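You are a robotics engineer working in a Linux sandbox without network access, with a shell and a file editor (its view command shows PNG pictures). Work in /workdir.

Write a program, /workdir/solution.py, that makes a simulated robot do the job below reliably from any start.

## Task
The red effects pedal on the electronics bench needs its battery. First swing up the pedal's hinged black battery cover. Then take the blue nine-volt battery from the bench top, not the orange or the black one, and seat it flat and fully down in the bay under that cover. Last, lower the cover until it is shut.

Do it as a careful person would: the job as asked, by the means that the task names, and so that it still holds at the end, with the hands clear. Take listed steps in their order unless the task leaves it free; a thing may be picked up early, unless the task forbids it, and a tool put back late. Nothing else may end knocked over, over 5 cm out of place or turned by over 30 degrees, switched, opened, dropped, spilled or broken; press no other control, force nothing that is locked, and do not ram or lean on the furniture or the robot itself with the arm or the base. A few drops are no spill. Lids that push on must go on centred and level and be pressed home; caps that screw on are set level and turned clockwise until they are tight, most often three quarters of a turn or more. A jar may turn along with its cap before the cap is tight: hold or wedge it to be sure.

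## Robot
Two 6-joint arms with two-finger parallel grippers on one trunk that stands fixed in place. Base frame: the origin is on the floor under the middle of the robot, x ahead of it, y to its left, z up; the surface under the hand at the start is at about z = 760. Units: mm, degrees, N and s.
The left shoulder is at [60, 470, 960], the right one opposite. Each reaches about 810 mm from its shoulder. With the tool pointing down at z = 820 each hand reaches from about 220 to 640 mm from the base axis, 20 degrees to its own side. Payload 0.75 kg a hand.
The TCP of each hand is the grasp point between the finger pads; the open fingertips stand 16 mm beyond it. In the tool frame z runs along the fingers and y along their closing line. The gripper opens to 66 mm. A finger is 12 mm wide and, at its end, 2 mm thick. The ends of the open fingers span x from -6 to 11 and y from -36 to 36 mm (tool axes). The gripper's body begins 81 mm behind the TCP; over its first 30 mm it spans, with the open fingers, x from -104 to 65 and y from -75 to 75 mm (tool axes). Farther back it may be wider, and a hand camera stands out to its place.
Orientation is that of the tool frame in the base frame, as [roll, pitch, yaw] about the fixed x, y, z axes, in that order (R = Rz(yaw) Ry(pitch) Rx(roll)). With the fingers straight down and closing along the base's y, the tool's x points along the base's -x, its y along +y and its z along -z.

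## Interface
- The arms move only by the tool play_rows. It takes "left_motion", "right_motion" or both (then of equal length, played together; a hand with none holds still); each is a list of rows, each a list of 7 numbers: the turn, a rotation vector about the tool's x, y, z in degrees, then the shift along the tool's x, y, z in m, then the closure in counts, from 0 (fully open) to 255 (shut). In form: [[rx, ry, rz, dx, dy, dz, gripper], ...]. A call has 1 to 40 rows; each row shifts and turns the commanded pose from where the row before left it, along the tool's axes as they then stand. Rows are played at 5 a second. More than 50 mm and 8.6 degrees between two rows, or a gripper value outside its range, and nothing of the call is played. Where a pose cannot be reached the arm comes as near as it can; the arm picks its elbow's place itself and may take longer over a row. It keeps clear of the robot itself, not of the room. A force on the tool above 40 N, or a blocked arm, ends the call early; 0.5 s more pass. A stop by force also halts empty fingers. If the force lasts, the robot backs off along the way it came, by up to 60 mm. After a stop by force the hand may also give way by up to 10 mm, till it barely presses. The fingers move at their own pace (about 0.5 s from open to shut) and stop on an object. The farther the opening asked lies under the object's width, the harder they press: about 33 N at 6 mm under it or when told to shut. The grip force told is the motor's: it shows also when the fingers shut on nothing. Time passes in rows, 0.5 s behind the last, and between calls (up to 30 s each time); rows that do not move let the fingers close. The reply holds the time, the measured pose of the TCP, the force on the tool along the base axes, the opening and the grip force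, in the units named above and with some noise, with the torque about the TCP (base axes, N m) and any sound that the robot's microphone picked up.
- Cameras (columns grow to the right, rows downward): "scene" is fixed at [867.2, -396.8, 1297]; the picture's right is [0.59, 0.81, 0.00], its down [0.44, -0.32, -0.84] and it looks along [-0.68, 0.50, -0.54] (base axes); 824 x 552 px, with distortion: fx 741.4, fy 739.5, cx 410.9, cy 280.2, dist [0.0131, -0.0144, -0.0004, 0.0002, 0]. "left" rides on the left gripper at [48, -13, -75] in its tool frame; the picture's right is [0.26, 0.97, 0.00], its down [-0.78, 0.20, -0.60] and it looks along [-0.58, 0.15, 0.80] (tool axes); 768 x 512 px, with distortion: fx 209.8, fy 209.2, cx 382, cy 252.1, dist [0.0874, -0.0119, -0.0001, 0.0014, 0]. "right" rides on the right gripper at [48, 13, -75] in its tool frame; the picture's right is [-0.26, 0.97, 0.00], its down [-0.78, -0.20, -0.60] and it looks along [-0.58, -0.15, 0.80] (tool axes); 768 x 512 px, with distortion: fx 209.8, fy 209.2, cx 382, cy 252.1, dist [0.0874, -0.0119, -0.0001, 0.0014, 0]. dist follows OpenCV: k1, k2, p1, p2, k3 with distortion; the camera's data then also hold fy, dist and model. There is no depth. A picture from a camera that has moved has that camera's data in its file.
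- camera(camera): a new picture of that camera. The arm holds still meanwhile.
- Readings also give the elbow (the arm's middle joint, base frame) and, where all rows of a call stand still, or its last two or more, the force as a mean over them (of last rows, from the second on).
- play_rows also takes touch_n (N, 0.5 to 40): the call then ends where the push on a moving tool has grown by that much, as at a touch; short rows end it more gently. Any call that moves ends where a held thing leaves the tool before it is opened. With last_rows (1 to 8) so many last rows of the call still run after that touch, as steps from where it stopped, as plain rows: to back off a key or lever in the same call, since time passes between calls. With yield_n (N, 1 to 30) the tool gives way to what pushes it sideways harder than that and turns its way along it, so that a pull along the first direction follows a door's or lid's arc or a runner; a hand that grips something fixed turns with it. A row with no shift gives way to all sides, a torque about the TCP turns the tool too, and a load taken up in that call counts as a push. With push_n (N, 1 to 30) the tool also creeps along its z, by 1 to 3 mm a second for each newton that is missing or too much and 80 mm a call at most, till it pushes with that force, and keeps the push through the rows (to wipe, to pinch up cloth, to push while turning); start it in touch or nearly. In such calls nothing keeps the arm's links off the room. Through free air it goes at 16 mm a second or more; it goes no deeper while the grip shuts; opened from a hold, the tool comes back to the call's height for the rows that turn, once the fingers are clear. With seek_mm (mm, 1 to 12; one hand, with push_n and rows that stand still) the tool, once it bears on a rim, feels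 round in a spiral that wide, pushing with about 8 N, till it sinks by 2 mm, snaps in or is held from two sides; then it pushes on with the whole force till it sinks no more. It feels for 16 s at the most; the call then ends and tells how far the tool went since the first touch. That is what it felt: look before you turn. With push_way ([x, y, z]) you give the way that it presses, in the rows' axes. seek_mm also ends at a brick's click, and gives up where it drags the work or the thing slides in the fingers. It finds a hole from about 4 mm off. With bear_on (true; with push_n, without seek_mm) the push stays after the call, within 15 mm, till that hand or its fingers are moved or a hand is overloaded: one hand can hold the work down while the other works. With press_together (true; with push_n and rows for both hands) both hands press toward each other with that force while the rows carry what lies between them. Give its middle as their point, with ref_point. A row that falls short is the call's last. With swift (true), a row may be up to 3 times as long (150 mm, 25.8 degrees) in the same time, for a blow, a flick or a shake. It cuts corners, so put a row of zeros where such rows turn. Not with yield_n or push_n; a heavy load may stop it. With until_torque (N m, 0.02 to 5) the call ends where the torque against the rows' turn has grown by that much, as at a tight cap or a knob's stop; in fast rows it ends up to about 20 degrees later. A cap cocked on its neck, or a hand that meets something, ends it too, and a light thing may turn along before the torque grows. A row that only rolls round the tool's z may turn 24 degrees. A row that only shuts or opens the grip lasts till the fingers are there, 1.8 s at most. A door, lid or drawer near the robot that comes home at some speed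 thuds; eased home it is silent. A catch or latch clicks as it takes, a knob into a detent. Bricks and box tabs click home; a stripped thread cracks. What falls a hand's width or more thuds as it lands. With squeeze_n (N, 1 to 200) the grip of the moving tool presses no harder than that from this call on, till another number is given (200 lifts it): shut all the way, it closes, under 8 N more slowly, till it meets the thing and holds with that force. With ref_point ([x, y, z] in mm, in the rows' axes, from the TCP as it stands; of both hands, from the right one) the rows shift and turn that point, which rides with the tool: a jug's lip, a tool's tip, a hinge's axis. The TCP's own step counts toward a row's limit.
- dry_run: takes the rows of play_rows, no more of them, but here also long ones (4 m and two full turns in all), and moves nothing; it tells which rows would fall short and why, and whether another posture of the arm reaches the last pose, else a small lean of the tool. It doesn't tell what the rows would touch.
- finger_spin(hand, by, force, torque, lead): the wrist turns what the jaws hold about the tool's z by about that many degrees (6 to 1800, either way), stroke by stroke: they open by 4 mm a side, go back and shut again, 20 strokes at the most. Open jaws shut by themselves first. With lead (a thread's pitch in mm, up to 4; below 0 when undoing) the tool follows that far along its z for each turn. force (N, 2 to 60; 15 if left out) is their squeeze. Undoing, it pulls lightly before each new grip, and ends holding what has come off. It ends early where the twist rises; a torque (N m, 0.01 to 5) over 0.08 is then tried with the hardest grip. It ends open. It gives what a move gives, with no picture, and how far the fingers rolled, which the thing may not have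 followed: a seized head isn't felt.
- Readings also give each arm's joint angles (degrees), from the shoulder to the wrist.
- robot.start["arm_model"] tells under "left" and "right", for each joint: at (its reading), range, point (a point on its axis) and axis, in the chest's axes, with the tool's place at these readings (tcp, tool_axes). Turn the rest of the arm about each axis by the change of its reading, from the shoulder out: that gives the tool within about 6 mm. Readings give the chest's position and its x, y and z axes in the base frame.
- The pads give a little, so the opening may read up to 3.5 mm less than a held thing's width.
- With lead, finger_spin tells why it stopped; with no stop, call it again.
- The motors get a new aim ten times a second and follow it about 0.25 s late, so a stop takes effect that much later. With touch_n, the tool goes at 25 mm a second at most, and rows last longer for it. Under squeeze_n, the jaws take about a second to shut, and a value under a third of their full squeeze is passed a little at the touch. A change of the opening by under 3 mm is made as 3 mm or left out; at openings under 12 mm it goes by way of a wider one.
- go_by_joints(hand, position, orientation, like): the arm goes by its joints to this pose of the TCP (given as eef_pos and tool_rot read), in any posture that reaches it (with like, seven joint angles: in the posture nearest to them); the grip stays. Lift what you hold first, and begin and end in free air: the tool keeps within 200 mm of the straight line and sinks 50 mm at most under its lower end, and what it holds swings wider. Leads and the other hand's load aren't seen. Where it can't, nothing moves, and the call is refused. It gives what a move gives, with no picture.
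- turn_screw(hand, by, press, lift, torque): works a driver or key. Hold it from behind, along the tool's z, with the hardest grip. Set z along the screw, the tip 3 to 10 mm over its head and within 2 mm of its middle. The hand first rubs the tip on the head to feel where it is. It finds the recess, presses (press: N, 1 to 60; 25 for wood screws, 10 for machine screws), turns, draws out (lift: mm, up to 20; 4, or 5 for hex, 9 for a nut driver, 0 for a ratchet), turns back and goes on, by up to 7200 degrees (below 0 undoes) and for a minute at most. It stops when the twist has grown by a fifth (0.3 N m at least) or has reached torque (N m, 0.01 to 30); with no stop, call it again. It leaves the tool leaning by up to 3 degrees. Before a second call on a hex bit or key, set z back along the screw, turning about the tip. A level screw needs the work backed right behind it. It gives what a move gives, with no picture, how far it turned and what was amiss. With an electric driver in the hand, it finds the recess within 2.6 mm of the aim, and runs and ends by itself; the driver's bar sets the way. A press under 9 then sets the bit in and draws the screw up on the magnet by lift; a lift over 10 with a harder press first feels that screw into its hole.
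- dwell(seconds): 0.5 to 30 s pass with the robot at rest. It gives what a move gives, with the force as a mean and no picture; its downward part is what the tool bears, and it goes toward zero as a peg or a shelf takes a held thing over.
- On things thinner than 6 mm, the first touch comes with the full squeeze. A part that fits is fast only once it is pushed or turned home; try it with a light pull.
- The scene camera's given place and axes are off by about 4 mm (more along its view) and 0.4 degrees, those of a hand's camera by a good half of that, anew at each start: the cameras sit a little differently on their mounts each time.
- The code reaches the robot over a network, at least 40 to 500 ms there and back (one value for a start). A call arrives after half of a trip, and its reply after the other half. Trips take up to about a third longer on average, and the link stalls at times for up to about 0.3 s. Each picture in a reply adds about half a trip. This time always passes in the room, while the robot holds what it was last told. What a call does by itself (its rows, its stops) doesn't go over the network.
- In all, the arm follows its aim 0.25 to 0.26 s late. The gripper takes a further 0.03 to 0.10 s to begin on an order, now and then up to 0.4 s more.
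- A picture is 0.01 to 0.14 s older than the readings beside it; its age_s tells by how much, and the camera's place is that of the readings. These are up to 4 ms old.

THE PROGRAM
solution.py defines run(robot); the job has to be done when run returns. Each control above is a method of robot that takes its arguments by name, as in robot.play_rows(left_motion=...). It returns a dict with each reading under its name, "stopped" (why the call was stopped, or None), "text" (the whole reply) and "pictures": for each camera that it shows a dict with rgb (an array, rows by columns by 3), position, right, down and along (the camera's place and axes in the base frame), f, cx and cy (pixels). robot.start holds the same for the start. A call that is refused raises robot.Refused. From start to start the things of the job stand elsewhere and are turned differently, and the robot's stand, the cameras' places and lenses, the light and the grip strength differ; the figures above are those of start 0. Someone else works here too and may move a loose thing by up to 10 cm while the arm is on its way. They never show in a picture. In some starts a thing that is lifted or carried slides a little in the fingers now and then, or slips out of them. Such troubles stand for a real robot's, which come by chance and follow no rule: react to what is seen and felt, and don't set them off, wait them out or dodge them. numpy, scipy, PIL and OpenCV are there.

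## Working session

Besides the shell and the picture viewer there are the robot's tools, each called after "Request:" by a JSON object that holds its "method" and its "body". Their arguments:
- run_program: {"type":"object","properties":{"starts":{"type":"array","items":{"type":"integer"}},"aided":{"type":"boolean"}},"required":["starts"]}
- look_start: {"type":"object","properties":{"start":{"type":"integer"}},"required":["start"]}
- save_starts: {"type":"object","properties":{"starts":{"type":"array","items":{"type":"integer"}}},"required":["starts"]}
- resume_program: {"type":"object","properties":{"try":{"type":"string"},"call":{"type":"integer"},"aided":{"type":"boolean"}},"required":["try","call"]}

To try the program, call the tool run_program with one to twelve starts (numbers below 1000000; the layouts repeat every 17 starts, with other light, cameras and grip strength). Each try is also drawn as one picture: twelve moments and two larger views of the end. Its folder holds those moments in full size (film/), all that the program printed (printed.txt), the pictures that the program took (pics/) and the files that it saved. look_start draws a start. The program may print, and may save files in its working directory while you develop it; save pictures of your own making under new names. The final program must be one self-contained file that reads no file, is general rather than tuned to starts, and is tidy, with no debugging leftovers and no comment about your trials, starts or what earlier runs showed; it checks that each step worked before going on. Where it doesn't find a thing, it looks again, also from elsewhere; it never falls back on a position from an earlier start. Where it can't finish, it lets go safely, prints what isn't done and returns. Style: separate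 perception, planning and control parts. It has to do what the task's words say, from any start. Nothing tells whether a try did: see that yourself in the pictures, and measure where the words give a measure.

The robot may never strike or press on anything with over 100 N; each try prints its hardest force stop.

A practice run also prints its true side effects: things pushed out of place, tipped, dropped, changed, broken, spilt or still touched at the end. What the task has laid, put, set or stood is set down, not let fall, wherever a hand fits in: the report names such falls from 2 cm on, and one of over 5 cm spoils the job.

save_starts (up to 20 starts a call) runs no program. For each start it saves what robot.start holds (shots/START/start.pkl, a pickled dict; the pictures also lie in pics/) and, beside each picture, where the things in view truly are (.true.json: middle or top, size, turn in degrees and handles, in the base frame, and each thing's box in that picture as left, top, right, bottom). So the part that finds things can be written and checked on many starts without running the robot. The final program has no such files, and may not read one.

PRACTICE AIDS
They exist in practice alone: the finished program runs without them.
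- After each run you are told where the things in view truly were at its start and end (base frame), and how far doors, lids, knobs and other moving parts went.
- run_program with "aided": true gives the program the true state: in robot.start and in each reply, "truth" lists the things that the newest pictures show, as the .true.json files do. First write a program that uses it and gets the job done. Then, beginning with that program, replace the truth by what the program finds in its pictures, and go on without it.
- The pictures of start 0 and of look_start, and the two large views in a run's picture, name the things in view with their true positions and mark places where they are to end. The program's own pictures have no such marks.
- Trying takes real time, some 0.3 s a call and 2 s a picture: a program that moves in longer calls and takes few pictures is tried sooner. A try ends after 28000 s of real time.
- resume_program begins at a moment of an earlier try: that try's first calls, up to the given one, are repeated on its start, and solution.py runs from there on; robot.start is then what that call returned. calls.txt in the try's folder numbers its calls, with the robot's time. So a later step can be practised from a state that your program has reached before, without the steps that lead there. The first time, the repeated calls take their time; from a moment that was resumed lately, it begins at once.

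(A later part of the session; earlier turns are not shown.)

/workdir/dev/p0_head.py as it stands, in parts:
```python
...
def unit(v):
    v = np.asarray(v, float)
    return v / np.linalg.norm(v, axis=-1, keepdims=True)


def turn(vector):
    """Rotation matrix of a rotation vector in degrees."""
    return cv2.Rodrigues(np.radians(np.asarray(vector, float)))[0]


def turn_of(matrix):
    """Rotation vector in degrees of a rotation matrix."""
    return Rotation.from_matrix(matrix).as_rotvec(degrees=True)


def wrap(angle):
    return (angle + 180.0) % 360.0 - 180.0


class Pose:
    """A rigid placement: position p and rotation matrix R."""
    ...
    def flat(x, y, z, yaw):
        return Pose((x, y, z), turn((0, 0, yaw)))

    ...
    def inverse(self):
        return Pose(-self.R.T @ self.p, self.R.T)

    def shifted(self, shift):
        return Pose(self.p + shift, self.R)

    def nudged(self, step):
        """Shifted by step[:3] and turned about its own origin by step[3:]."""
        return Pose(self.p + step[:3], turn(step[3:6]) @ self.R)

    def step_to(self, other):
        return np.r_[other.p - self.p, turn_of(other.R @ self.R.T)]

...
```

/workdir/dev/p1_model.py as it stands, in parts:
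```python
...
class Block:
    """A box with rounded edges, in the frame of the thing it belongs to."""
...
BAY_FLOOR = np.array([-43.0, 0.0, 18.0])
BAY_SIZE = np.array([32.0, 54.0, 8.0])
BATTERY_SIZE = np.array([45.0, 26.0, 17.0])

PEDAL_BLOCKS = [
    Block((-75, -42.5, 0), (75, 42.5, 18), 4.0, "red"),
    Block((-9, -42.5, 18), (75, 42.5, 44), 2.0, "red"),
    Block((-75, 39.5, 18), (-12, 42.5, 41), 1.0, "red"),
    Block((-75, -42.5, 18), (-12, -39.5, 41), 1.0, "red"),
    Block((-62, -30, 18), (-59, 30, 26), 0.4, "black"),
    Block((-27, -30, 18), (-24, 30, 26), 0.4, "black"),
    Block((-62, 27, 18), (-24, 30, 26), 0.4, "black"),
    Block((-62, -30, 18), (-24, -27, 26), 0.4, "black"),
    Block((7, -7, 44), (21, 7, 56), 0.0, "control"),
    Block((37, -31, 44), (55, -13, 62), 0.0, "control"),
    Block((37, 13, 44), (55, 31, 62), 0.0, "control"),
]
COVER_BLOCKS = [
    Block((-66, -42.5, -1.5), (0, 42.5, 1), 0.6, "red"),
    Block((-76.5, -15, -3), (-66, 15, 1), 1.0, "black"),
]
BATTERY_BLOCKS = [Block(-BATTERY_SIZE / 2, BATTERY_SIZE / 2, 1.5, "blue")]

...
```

View /workdir/m1.png

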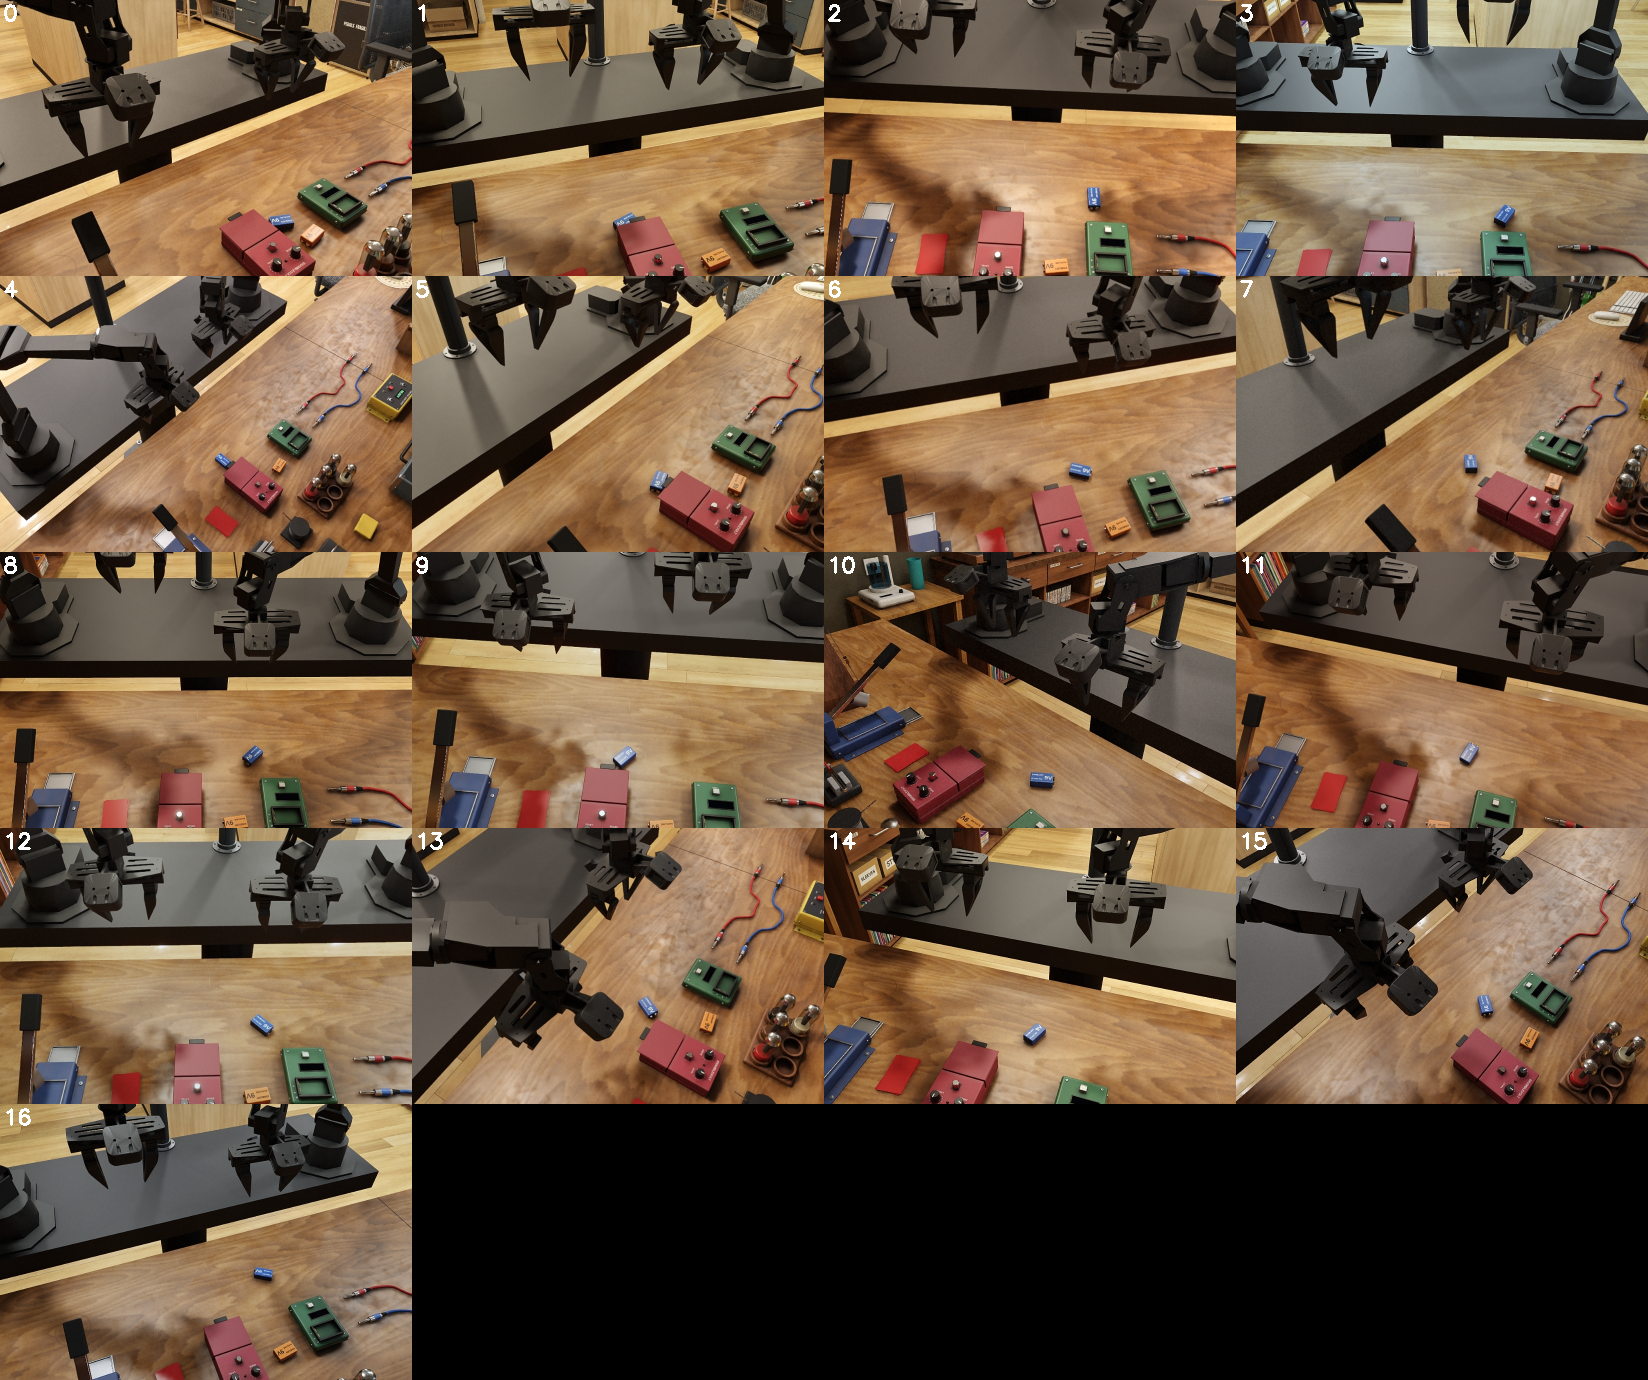

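```bash
cd /workdir/dev; python3 - <<'E'
s=open('p1_model.py').read()
a=s.index('PEDAL_BLOCKS = ['); b=s.index('BATTERY_BLOCKS')
s=s[:a]+'''PEDAL_BLOCKS = [
    Block((-75.3, -42.5, 0), (75, 42.5, 18), 6.0, "red"),
    Block((-9, -42.5, 18), (75, 42.5, 44), 2.0, "red"),
    Block((-73, 38.5, 18), (-12, 42.5, 38.5), 1.5, "red"),
    Block((-73, -42.5, 18), (-12, -38.5, 38.5), 1.5, "red"),
    Block((-63, -31, 18), (-59.2, 31, 27.7), 0.4, "black"),
    Block((-27.2, -31, 18), (-23.4, 31, 27.7), 0.4, "black"),
    Block((-63, 27.2, 18), (-23.4, 31, 27.7), 0.4, "black"),
    Block((-63, -31, 18), (-23.4, -27.2, 27.7), 0.4, "black"),
    Block((7, -7, 44), (21, 7, 56), 0.0, "control"),
    Block((37, -31, 44), (55, -13, 62), 0.0, "control"),
    Block((37, 13, 44), (55, 31, 62), 0.0, "control"),
]
COVER_BLOCKS = [
    Block((-68, -42.5, -2.5), (0, 42.5, 0.3), 0.6, "red"),
    Block((-78, -14.8, -3.3), (-67, 14.8, 0.7), 1.0, "black"),
]
'''+s[b:]
s=s.replace("[32.0, 54.0, 8.0]","[32.0, 54.0, 10.0]")
open('p1_model.py','w').write(s)
E
cat > p4_kin.py <<'E'
# ---------------------------------------------------------------------------
# Planning
# ---------------------------------------------------------------------------

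JOINTS = [0, 1, 3, 4, 5, 6]


class Linkage:
    """The kinematics of one arm."""

    def __init__(self, start, side):
        model = start["arm_model"][side]
        chest = Pose(start["chest position"])
        self.zero = np.array(model["at"], float)[JOINTS]
        self.low, self.high = np.array(model["range"], float)[JOINTS].T
        self.points = chest(np.array(model["point"])[JOINTS])
        self.axes = unit(np.array(model["axis"])[JOINTS])
        self.tool = chest @ Pose(model["tcp"], Rotation.from_matrix(np.array(model["tool_axes"]).T).as_matrix())

    def frames(self, joints):
        """The tool's pose, and a point and the direction of each joint's axis."""
        frame, points, axes = Pose(), [], []
        for point, axis, change in zip(self.points, self.axes, joints - self.zero):
            points.append(frame(point))
            axes.append(frame.R @ axis)
            spin = turn(axis * change)
            frame = frame @ Pose(point - spin @ point, spin)
        return frame @ self.tool, np.array(points), np.array(axes)

    def pose(self, joints):
        return self.frames(joints)[0]

    def jacobian(self, joints):
        """The tool's pose, and its shift and turn for a degree of each joint."""
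        tool, points, axes = self.frames(joints)
        return tool, np.vstack([np.radians(np.cross(axes, tool.p - points)).T, axes.T])

    def solve(self, target, seed):
        """The joint angles near seed that reach the target, or None."""
        joints = np.array(seed, float)
        weight = np.array([1, 1, 1, 3, 3, 3])
        for _ in range(30):
            tool, slopes = self.jacobian(joints)
            error, slopes = tool.step_to(target) * weight, slopes * weight[:, None]
            if np.abs(error).max() < 0.01:
                return joints
            change = np.linalg.solve(slopes.T @ slopes + 1e-3 * np.eye(6), slopes.T @ error)
            joints += change * min(1, 25 / np.abs(change).max())
        return None

    def posture(self, target):
        """The joint angles for a target with the elbow up and the wrist bent down."""
        wrist = target(self.tool.inverse()(self.points[4]))
        if np.linalg.norm(wrist - self.points[1]) > 600:
            return None
        ahead, home = wrist - self.points[0], self.points[4] - self.points[0]
        swing = np.degrees(np.arctan2(ahead[1], ahead[0]) - np.arctan2(home[1], home[0]))
        seed = np.array([self.zero[0] + swing * self.axes[0, 2], 45, 70, 0, 60, 0])
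        seed[5] = turn_of(self.pose(seed).R.T @ target.R)[2] * np.sign(self.axes[5] @ self.tool.R[:, 2])
        joints = self.solve(target, seed)
        if joints is not None and wrap(joints[4]) < 0:
            joints[3:] = joints[3] + 180, -joints[4], joints[5] + 180
        return None if joints is None else wrap(joints)

    def line(self, joints, target, step):
        """Joint angles along the straight way to the target, or None."""
        start = self.pose(joints)
        change = start.step_to(target)
        count = int(np.ceil(max(np.linalg.norm(change[:3]) / step, np.linalg.norm(change[3:]) / (0.3 * step), 1)))
        path = [joints]
        for index in range(1, count + 1):
            path.append(self.solve(start.nudged(change * index / count), path[-1]))
            if path[-1] is None:
                return None
        return path[1:]


def leaning(tilt, heading, roll=0.0):
    """A tool that points down, leans by tilt towards heading and has its camera underneath."""
    return turn((0, 0, heading)) @ turn((0, 180 - tilt, 0)) @ turn((0, 0, roll))


def placed(rotation, point, on_tool=(0, 0, 0)):
    """The tool's pose that brings a point of the tool to a place."""
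    return Pose(np.asarray(point, float) - rotation @ np.asarray(on_tool, float), rotation)


E
cat > p6_arm.py <<'E'
# ---------------------------------------------------------------------------
# Control
# ---------------------------------------------------------------------------

class Trouble(Exception):
    """A step cannot be done."""


class Arm:
    """One arm, moved so that its joints' friction is made up for.

    A joint only follows once its command leads it by a certain angle, which
    differs by direction. These leads are learnt from every free move.
    """

    STIFFNESS = np.array([2.4, 2.4, 2.4, 1.0, 1.0, 1.0])

    def __init__(self, robot, side, readings):
        self.robot, self.side, self.readings = robot, side, readings
        self.linkage = Linkage(robot.start, side)
        self.command = self.read_pose()
        self.closure = 0
        self.lead_up = np.array([0.17, 0.7, 0.6, 0.5, 0.3, 0.5])
        self.lead_down = -np.array([0.17, 1.5, 0.45, 0.5, 0.3, 0.5])
        self.offsets = np.zeros(6)
        self.goal = self.joints()

    def read(self, name):
        return self.readings[f"{self.side}_{name}"]

    def read_pose(self):
        return Pose(self.read("eef_pos"), Rotation.from_euler("xyz", self.read("tool_rot"), degrees=True).as_matrix())

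    def joints(self):
        """The joint angles as read, made finer with the tool's reading."""
        coarse = np.array(self.read("joint angles"), float)[JOINTS]
        tool, slopes = self.linkage.jacobian(coarse)
        weight = np.array([1, 1, 1, 0.7, 0.7, 0.7])
        slopes = slopes * weight[:, None]
        return coarse + np.linalg.solve(slopes.T @ slopes + 0.2 * np.eye(6),
                                        slopes.T @ (tool.step_to(self.read_pose()) * weight))

    def pose(self):
        """Where the tool truly is, as far as the pictures have shown."""
        return self.linkage.pose(self.joints() + self.offsets)

    def lead(self):
        joints = self.joints()
        commanded = self.linkage.solve(self.command, joints)
        return np.zeros(6) if commanded is None else commanded - joints

    def play(self, commands, **options):
        """Play commanded joint angles as rows; False if the robot stopped early."""
        rows, pose = [], self.command
        for joints in commands:
            target = self.linkage.pose(np.clip(joints, self.linkage.low + 0.4, self.linkage.high - 0.4))
            change = pose.step_to(target)
            count = int(max(np.linalg.norm(change[:3]) / 48, np.linalg.norm(change[3:]) / 8.3)) + 1
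            for _ in range(count):
                shift, spin = pose.R.T @ change[:3] / count, pose.R.T @ change[3:] / count
                rows.append([*spin.tolist(), *(shift / 1000).tolist(), int(self.closure)])
                pose = pose.nudged(change / count)
        return self.send(rows, pose, **options)

    def send(self, rows, end, **options):
        for first in range(0, len(rows), 40):
            self.readings.update(self.robot.play_rows(**{f"{self.side}_motion": rows[first:first + 40]}, **options))
            if self.readings["stopped"]:
                self.command = self.read_pose()
                return False
        self.command = end
        return True

    def follow(self, path, free=True):
        """Follow joint angles, each joint commanded ahead in the way it turns."""
        lead, last, commands = self.lead(), self.joints(), []
        travel = np.zeros(6)
        for joints in path:
            change, last = joints - last, joints
            travel = np.where(change * travel < 0, 0, travel) + change
            wanted = np.where(travel > 0, self.lead_up, self.lead_down)
            lead = np.where(np.abs(travel) > self.SLACK, wanted, lead)
            commands.append(joints + lead)
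        self.goal = last
        done = self.play(commands + commands[-1:])
        if done and free:
            self.learn(np.where(np.abs(travel) > self.SLACK, travel, 0))
        return done

    SLACK = np.array([0.03, 0.03, 0.04, 0.12, 0.08, 0.3])

    def learn(self, travel):
        lead = self.lead()
        self.lead_up = np.where(travel > 0, lead, self.lead_up)
        self.lead_down = np.where(travel < 0, lead, self.lead_down)

    def miss(self):
        return self.linkage.pose(self.joints()).step_to(self.linkage.pose(self.goal))

    def settle(self, tolerance=0.8, tries=6):
        for _ in range(tries):
            miss = self.miss()
            if np.linalg.norm(miss[:3]) < tolerance and np.linalg.norm(miss[3:]) < 1.0:
                return True
            self.follow([self.goal])
        return False

    def move(self, *targets, step=20.0, free=True):
        """Go along straight lines through true poses."""
        path = [self.joints() + self.offsets]
        for target in targets:
            leg = self.linkage.line(path[-1], target, step)
            if leg is None:
                raise Trouble(f"the {self.side} arm cannot reach far enough")
            path += leg
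        return self.follow([joints - self.offsets for joints in path[1:]], free)


E
cat > t.py <<'E'
for f in ('p0_head','p1_model','p2_see','p4_kin','dbg'): exec(open(f+'.py').read())
st=pickle.load(open('../shots/3/start.pkl','rb')); print([k for k in st if k not in('pictures','text')])
import time
for side in ('left','right'):
    L=Linkage(st,side); print(L.points,L.axes,L.zero)
    t=time.time()
    for tilt,az,roll in ((0,0,0),(45,0,0),(30,40,0),(30,-40,0),(10,0,90),(10,0,-90),(10,0,179),(60,-70,0)):
        print(side,tilt,az,roll,L.posture(Pose((430,60 if side=='left' else -60,800),leaning(tilt,az,roll))))
    print(time.time()-t)
print(leaning(45,0))
E
python3 t.py
```

```text
['stopped', 'time', 'left_eef_pos', 'left_tool_rot', 'left_contact_force', 'left_wrist_torque', 'left_opening', 'left_grasp_force', 'left_joint angles', 'left_elbow', 'right_eef_pos', 'right_tool_rot', 'right_contact_force', 'right_wrist_torque', 'right_opening', 'right_grasp_force', 'right_joint angles', 'right_elbow', 'chest position', 'chest axes', 'arm_model']
[[  60.   470.   911.8]
 [  60.   470.   959.8]
 [ 122.7  394.9 1249.6]
 [ 249.4  243.1 1279.7]
 [ 312.8  167.2 1294.7]
 [ 312.1  168.  1190. ]] [[ 0.    0.   -1.  ]
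 [ 0.77  0.64  0.  ]
 [ 0.77  0.64  0.  ]
 [-0.63  0.76 -0.15]
 [ 0.77  0.64 -0.  ]
 [ 0.01 -0.01  1.  ]] [50.15  7.43 73.92  0.01 99.19 50.08]
left 0 0 0 [47.93 50.95 59.1   0.04 69.99 47.87]
left 45 0 0 [ 60.84  42.34  89.52 -64.26  43.23 108.22]
left 30 40 0 [ 58.25  54.68  57.18 -30.74  75.16 108.11]
left 30 -40 0 [ 49.68  36.11  94.19 -13.75  20.65  21.25]
left 10 0 90 [ 50.73  46.33  68.75  -9.06  58.91 -35.04]
left 10 0 -90 [ 50.73  46.29  68.84  -9.    58.79 144.94]
left 10 0 179 [  50.74   46.31   68.79   -9.08   58.82 -124.01]
left 60 -70 0 [  38.51   39.52  108.14  128.19   35.12 -150.98]
0.010724544525146484
[[  60.  -470.   911.7]
 [  60.  -470.   959.8]
 [ 165.2 -328.4 1209.6]
 [ 283.7 -168.9 1187.1]
 [ 343.   -89.1 1175.8]
 [ 342.1  -90.2 1071. ]] [[ 0.    0.    1.  ]
 [-0.8   0.6   0.  ]
 [-0.8   0.6   0.  ]
 [ 0.59  0.8  -0.11]
 [-0.8   0.6   0.  ]
 [-0.01 -0.01 -1.  ]] [53.39 24.   72.49  0.02 84.29 53.38]
right 0 0 0 [47.93 50.94 59.11  0.04 69.99 47.87]
right 45 0 0 [ 60.84  42.32  89.54 -64.27  43.23 108.22]
right 30 40 0 [ 49.67  36.08  94.24 -13.79  20.63  21.29]
right 30 -40 0 [ 58.24  54.67  57.18 -30.74  75.17 108.1 ]
right 10 0 90 [ 50.72  46.27  68.86  -9.01  58.79 144.93]
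right 10 0 -90 [ 50.73  46.3   68.81  -9.07  58.89 -35.03]
right 10 0 179 [  50.73   46.28   68.85   -9.08   58.8  -126.02]
right 60 -70 0 None
0.007486581802368164
[[-0.71  0.    0.71]
 [ 0.    1.    0.  ]
 [-0.71  0.   -0.71]]
```

```bash
cd /workdir/dev; cat > x0.py <<'E'
import pickle
np.set_printoptions(suppress=True,linewidth=200,precision=2)
LOG=[]
def truth(r,name): return [t for t in r.get('truth',[]) if t['name']==name]
_follow=Arm.follow
def follow(s,path,free=True):
    q0=s.joints(); u,d=s.lead_up.copy(),s.lead_down.copy()
    r=_follow(s,path,free)
    LOG.append(dict(kind='move',side=s.side,q0=q0,goal=s.goal,q=s.joints(),lead=s.lead(),up=u,dn=d,n=len(path),miss=s.miss(),F=s.read('contact_force'),t=s.readings['time'],last=(path[-1]-(path[-2] if len(path)>1 else q0))))
    if not r: print('STOP',s.readings['stopped'])
    if 'out of reach' in s.readings['text']: print('OOR')
    return r
Arm.follow=follow
def run(robot):
    try: job(robot)
    finally: pickle.dump(LOG,open('log.pkl','wb'))
E
cat > e6.py <<'E'
def travel(a,target):
    q0=a.joints(); q1=a.linkage.posture(target)
    if q1 is None or q1[2]<44 or q1[4]<15 or q1[1]>67: return False
    n=int(np.abs(q1-q0).max()/4)+1
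    a.follow([q0+(q1-q0)*(i+1)/n for i in range(n)]); return True
def job(robot):
    R=dict(robot.start); A={s:Arm(robot,s,R) for s in ('left','right')}
    c=truth(robot.start,'overdrive pedal')[0]['centre']; P=Pose.flat(c[0],c[1],760,0)
    b=min(truth(robot.start,'nine-volt battery'),key=lambda t:t['centre'][0])
    LOG.append(dict(kind='start',start={k:v for k,v in robot.start.items() if k!='pictures'}))
    def shot(a,tag):
        r=robot.camera(camera=a.side); LOG.append(dict(kind='pic',side=a.side,tag=tag,q=a.joints(),lead=a.lead(),pose=(a.read_pose().p,a.read_pose().R),opening=a.read('opening'),truth=r.get('truth')))
    for s,sg in (('left',1),('right',-1)): travel(A[s],Pose((300,270*sg,1000),leaning(0,-20*sg)))
    for s,sg in (('right',-1),('left',1)):
        a=A[s]
        V=[('a',(-120,0,130),35,-15*sg),('b',(-115,0,75),45,0),('c',(-125,0,55),45,0),('d',(-80,10*sg,100),55,0),('e',(-40,45*sg,110),55,-70*sg),('f',(-120,20*sg,100),25,-50*sg)]
        for tag,p,t,az in V:
            T=P@Pose(p,leaning(t,az))
            if travel(a,T):
                a.settle(); shot(a,tag)
                if tag in 'ce':
                    for d in ((3,0,0),(0,-3,0),(0,0,3),(-2,2,-2)):
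                        T=T.shifted(d); a.move(T); a.settle()
                    a.follow([a.goal]); q=a.joints(); R.update(robot.dwell(seconds=5)); print('creep',a.linkage.pose(a.joints()).p-a.linkage.pose(q).p)
        for k,(t,dz) in enumerate(((20,70),(20,45),(35,60))):
            for az in sorted([wrap(b['yaw']+90*i) for i in range(4)],key=lambda z:abs(wrap(z+45*sg))):
                if abs(wrap(az+45*sg))<50 and travel(a,Pose(np.array(b['centre'])+(0,0,dz)-20*leaning(t,az)[:,2],leaning(t,az))):
                    a.settle(); shot(a,f'bat{k}'); break
        a.move(a.pose().shifted((-30,20*sg,60)))
        travel(a,Pose((300,270*sg,1000),leaning(0,-20*sg)))
    robot.camera(camera='scene')
E
cat p0_head.py p1_model.py p2_see.py p4_kin.py p6_arm.py x0.py e6.py > ../solution.py
```

```text
(no output)
```

Request:
{"method": "run_program", "body": {"starts": [3,5,12], "aided": true}}

```text
start 3: the program ran to its end; ended at 225 s after 160 calls; force stops 0; side effects: none; picture: runs/007_start3/film.png
truly, at the start (base frame, mm): overdrive battery cover middle [521.0, 0.0, 802.0], turned to -0.0 degrees (shut 0.0, open 100.0); nine-volt battery middle [440.0, 220.0, 768.0], turned 146.0 degrees; overdrive battery bay top [527.0, 0.0, 778.0], turned -90.0 degrees; pick punch lever middle [555.0, -270.0, 903.0], turned to -0.0 degrees (shut 0.0, open 50.0); overdrive footswitch middle [584.0, 0.0, 810.0], slid to -0.0 (shut 0.0, open 3.0); celluloid strip middle [570.0, -135.0, 762.0], turned -84.0 degrees; celluloid strip middle [570.0, -135.0, 761.0], turned -90.0 degrees; overdrive pedal middle [570.0, 0.0, 782.0], turned -90.0 degrees; overdrive level knob middle [616.0, -22.0, 813.0], turned to 135.0 degrees (shut 0.0, open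 270.0); overdrive drive knob middle [616.0, 22.0, 813.0], turned to 67.5 degrees (shut 0.0, open 270.0); battery tester load button middle [514.0, 210.0, 792.0], slid to -0.0 (shut 0.0, open 3.0); nine-volt battery middle [585.0, 110.0, 768.0], turned -82.0 degrees; battery tester middle [550.0, 210.0, 779.0], turned -90.0 degrees; wired jack plug middle [710.0, -145.0, 796.0], turned -90.0 degrees; metronome catch middle [529.0, -411.0, 780.0], turned to -0.0 degrees (shut 0.0, open 48.0); plug soldering jig middle [710.0, -150.0, 780.0], turned -90.0 degrees
truly, at the end (base frame, mm): overdrive battery cover middle [528.0, -4.0, 802.0], turned to -0.0 degrees (shut 0.0, open 100.0); nine-volt battery middle [430.0, 311.0, 768.0], turned 142.0 degrees; overdrive battery bay top [534.0, -4.0, 778.0], turned -88.0 degrees; pick punch lever middle [555.0, -270.0, 903.0], turned to -0.0 degrees (shut 0.0, open 50.0); battery tester load button middle [514.0, 210.0, 792.0], slid to -0.0 (shut 0.0, open 3.0); second red patch lead plug middle [510.0, 343.0, 766.0], turned -179.0 degrees; metronome pendulum middle [544.0, -452.0, 884.0], turned to 0.0 degrees (shut -30.0, open 30.0); metronome tempo weight middle [541.0, -451.0, 873.0], slid to -0.0 (shut 0.0, open 80.0); battery tester middle [550.0, 210.0, 779.0], turned -90.0 degrees; second blue patch lead plug middle [580.0, 333.0, 766.0], turned -179.0 degrees; celluloid strip middle [570.0, -135.0, 762.0], turned -84.0 degrees; metronome middle [584.0, -459.0, 865.0], turned -100.0 degrees; celluloid strip middle [570.0, -135.0, 761.0], turned -90.0 degrees; nine-volt battery middle [585.0, 110.0, 768.0], turned -82.0 degrees; red patch lead middle [530.0, 510.0, 764.0]; overdrive footswitch middle [591.0, -1.0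, 810.0], slid to -0.0 (shut 0.0, open 3.0)
truly, parts that move: overdrive battery cover turns from 0 (shut) to 100 (open) degrees: -0 at the start, -0 to -0 on the way, -0 at the end; pick punch lever turns from 0 (shut) to 50 (open) degrees: -0 at the start, -0 to -0 on the way, -0 at the end; overdrive footswitch slides from 0 (shut) to 3 (open) mm: -0 at the start, -0 to -0 on the way, -0 at the end; overdrive level knob turns from 0 (shut) to 270 (open) degrees: 135 at the start, 135 to 135 on the way, 135 at the end; overdrive drive knob turns from 0 (shut) to 270 (open) degrees: 67.5 at the start, 67.5 to 67.5 on the way, 67.5 at the end; battery tester load button slides from 0 (shut) to 3 (open) mm: -0 at the start, -0 to -0 on the way, -0 at the end; metronome catch turns from 0 (shut) to 48 (open) degrees: -0 at the start, -0 to -0 on the way, -0 at the end; metronome pendulum turns from -30 (shut) to 30 (open) degrees: 0 at the start, 0 to 0 on the way, 0 at the end
creep [-0.3 -0.2  0.7]
creep [-0.31 -0.51  0.5 ]
creep [ 0.   0.2 -0.9]
creep [-0.5  0.   1. ]

start 5: the program ran to its end; ended at 243 s after 191 calls; force stops 0; side effects: none; picture: runs/007_start5/film.png
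truly, at the start (base frame, mm): overdrive battery cover middle [521.0, 0.0, 802.0], turned to -0.0 degrees (shut 0.0, open 100.0); nine-volt battery middle [458.0, 15.0, 768.0], turned -73.0 degrees; overdrive battery bay top [527.0, 0.0, 778.0], turned -90.0 degrees; battery tester load button middle [514.0, 210.0, 792.0], slid to -0.0 (shut 0.0, open 3.0); battery tester middle [550.0, 210.0, 779.0], turned -90.0 degrees; nine-volt battery middle [585.0, 110.0, 768.0], turned -82.0 degrees; overdrive footswitch middle [584.0, 0.0, 810.0], slid to -0.0 (shut 0.0, open 3.0); pick punch lever middle [555.0, -270.0, 903.0], turned to -0.0 degrees (shut 0.0, open 50.0); second red patch lead plug middle [510.0, 343.0, 766.0], turned -179.0 degrees; overdrive drive knob middle [616.0, 22.0, 813.0], turned to 67.5 degrees (shut 0.0, open 270.0); overdrive pedal middle [570.0, 0.0, 782.0], turned -90.0 degrees; overdrive level knob middle [616.0, -22.0, 813.0], turned to 135.0 degrees (shut 0.0, open 270.0); second blue patch lead plug middle [580.0, 333.0, 766.0], turned -179.0 degrees; vacuum tube middle [706.0, 140.0, 821.0], turned -90.0 degrees; vacuum tube middle [706.0, 190.0, 821.0], turned -90.0 degrees; vacuum tube middle [706.0, 90.0, 821.0], turned -90.0 degrees
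truly, at the end (base frame, mm): overdrive battery cover middle [535.0, 8.0, 802.0], turned to -0.0 degrees (shut 0.0, open 100.0); nine-volt battery middle [430.0, 15.0, 768.0], turned -83.0 degrees; overdrive battery bay top [541.0, 7.0, 778.0], turned -93.0 degrees; pick punch lever middle [555.0, -270.0, 903.0], turned to -0.0 degrees (shut 0.0, open 50.0); battery tester load button middle [514.0, 210.0, 792.0], slid to -0.0 (shut 0.0, open 3.0); metronome pendulum middle [544.0, -452.0, 884.0], turned to 0.0 degrees (shut -30.0, open 30.0); metronome tempo weight middle [541.0, -451.0, 873.0], slid to -0.0 (shut 0.0, open 80.0); second red patch lead plug middle [510.0, 343.0, 766.0], turned -179.0 degrees; battery tester middle [550.0, 210.0, 779.0], turned -90.0 degrees; metronome catch middle [529.0, -411.0, 780.0], turned to -0.0 degrees (shut 0.0, open 48.0); second blue patch lead plug middle [580.0, 333.0, 766.0], turned -179.0 degrees; metronome middle [584.0, -459.0, 865.0], turned -100.0 degrees; celluloid strip middle [570.0, -135.0, 762.0], turned -84.0 degrees; celluloid strip middle [570.0, -135.0, 761.0], turned -90.0 degrees; nine-volt battery middle [585.0, 110.0, 768.0], turned -82.0 degrees; red patch lead middle [530.0, 510.0, 764.0]
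truly, parts that move: overdrive battery cover turns from 0 (shut) to 100 (open) degrees: -0 at the start, -0 to -0 on the way, -0 at the end; battery tester load button slides from 0 (shut) to 3 (open) mm: -0 at the start, -0 to -0 on the way, -0 at the end; overdrive footswitch slides from 0 (shut) to 3 (open) mm: -0 at the start, -0 to -0 on the way, -0 at the end; pick punch lever turns from 0 (shut) to 50 (open) degrees: -0 at the start, -0 to -0 on the way, -0 at the end; overdrive drive knob turns from 0 (shut) to 270 (open) degrees: 67.5 at the start, 67.5 to 67.5 on the way, 67.5 at the end; overdrive level knob turns from 0 (shut) to 270 (open) degrees: 135 at the start, 135 to 135 on the way, 135 at the end; metronome pendulum turns from -30 (shut) to 30 (open) degrees: 0 at the start, 0 to 0 on the way, 0 at the end; metronome tempo weight slides from 0 (shut) to 80 (open) mm: -0 at the start, -0 to -0 on the way, -0 at the end
creep [ 0.2  0.4 -0.4]
creep [-0.29 -0.99  0.7 ]
creep [0.4 0.2 1.6]
creep [-0.81 -1.4   1.8 ]

start 12: the program ran to its end; ended at 185 s after 148 calls; force stops 0; side effects: none; picture: runs/007_start12/film.png
truly, at the start (base frame, mm): overdrive battery cover middle [521.0, -100.0, 802.0], turned to -0.0 degrees (shut 0.0, open 100.0); nine-volt battery middle [427.0, 39.0, 768.0], turned 42.0 degrees; overdrive battery bay top [527.0, -100.0, 778.0], turned -90.0 degrees; battery tester load button middle [514.0, 110.0, 792.0], slid to -0.0 (shut 0.0, open 3.0); pick punch lever middle [555.0, -370.0, 903.0], turned to -0.0 degrees (shut 0.0, open 50.0); battery tester middle [550.0, 110.0, 779.0], turned -90.0 degrees; nine-volt battery middle [585.0, 10.0, 768.0], turned -82.0 degrees; second red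 patch lead plug middle [510.0, 243.0, 766.0], turned -179.0 degrees; overdrive footswitch middle [584.0, -100.0, 810.0], slid to -0.0 (shut 0.0, open 3.0); celluloid strip middle [570.0, -235.0, 762.0], turned -84.0 degrees; celluloid strip middle [570.0, -235.0, 761.0], turned -90.0 degrees; overdrive level knob middle [616.0, -122.0, 813.0], turned to 135.0 degrees (shut 0.0, open 270.0); overdrive drive knob middle [616.0, -78.0, 813.0], turned to 67.5 degrees (shut 0.0, open 270.0); overdrive pedal middle [570.0, -100.0, 782.0], turned -90.0 degrees; second blue patch lead plug middle [580.0, 233.0, 766.0], turned -179.0 degrees; vacuum tube middle [706.0, 90.0, 821.0], turned -90.0 degrees
truly, at the end (base frame, mm): overdrive battery cover middle [521.0, -100.0, 802.0], turned to -0.0 degrees (shut 0.0, open 100.0); nine-volt battery middle [427.0, 39.0, 768.0], turned 42.0 degrees; overdrive battery bay top [527.0, -100.0, 778.0], turned -90.0 degrees; pick punch lever middle [555.0, -370.0, 903.0], turned to -0.0 degrees (shut 0.0, open 50.0); second red patch lead plug middle [510.0, 243.0, 766.0], turned -179.0 degrees; battery tester load button middle [514.0, 110.0, 792.0], slid to -0.0 (shut 0.0, open 3.0); red patch lead middle [530.0, 410.0, 764.0]; second blue patch lead plug middle [580.0, 233.0, 766.0], turned -179.0 degrees; celluloid strip middle [570.0, -235.0, 762.0], turned -84.0 degrees; celluloid strip middle [570.0, -235.0, 761.0], turned -90.0 degrees; battery tester middle [550.0, 110.0, 779.0], turned -90.0 degrees; overdrive footswitch middle [584.0, -100.0, 810.0], slid to -0.0 (shut 0.0, open 3.0); metronome pendulum middle [544.0, -552.0, 884.0], turned to 0.0 degrees (shut -30.0, open 30.0); overdrive level knob middle [616.0, -122.0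, 813.0], turned to 135.0 degrees (shut 0.0, open 270.0); overdrive pedal middle [570.0, -100.0, 782.0], turned -90.0 degrees; blue patch lead middle [600.0, 400.0, 764.0]
truly, parts that move: overdrive battery cover turns from 0 (shut) to 100 (open) degrees: -0 at the start, -0 to -0 on the way, -0 at the end; battery tester load button slides from 0 (shut) to 3 (open) mm: -0 at the start, -0 to -0 on the way, -0 at the end; pick punch lever turns from 0 (shut) to 50 (open) degrees: -0 at the start, -0 to -0 on the way, -0 at the end; overdrive footswitch slides from 0 (shut) to 3 (open) mm: -0 at the start, -0 to -0 on the way, -0 at the end; overdrive level knob turns from 0 (shut) to 270 (open) degrees: 135 at the start, 135 to 135 on the way, 135 at the end; overdrive drive knob turns from 0 (shut) to 270 (open) degrees: 67.5 at the start, 67.5 to 67.5 on the way, 67.5 at the end; metronome pendulum turns from -30 (shut) to 30 (open) degrees: 0 at the start, 0 to 0 on the way, 0 at the end; metronome tempo weight slides from 0 (shut) to 80 (open) mm: -0 at the start, -0 to -0 on the way, -0 at the end
creep [-0.1 -0.6  0.7]
creep [ 0.3 -0.2  1.4]
creep [0.4 0.4 1.9]
```

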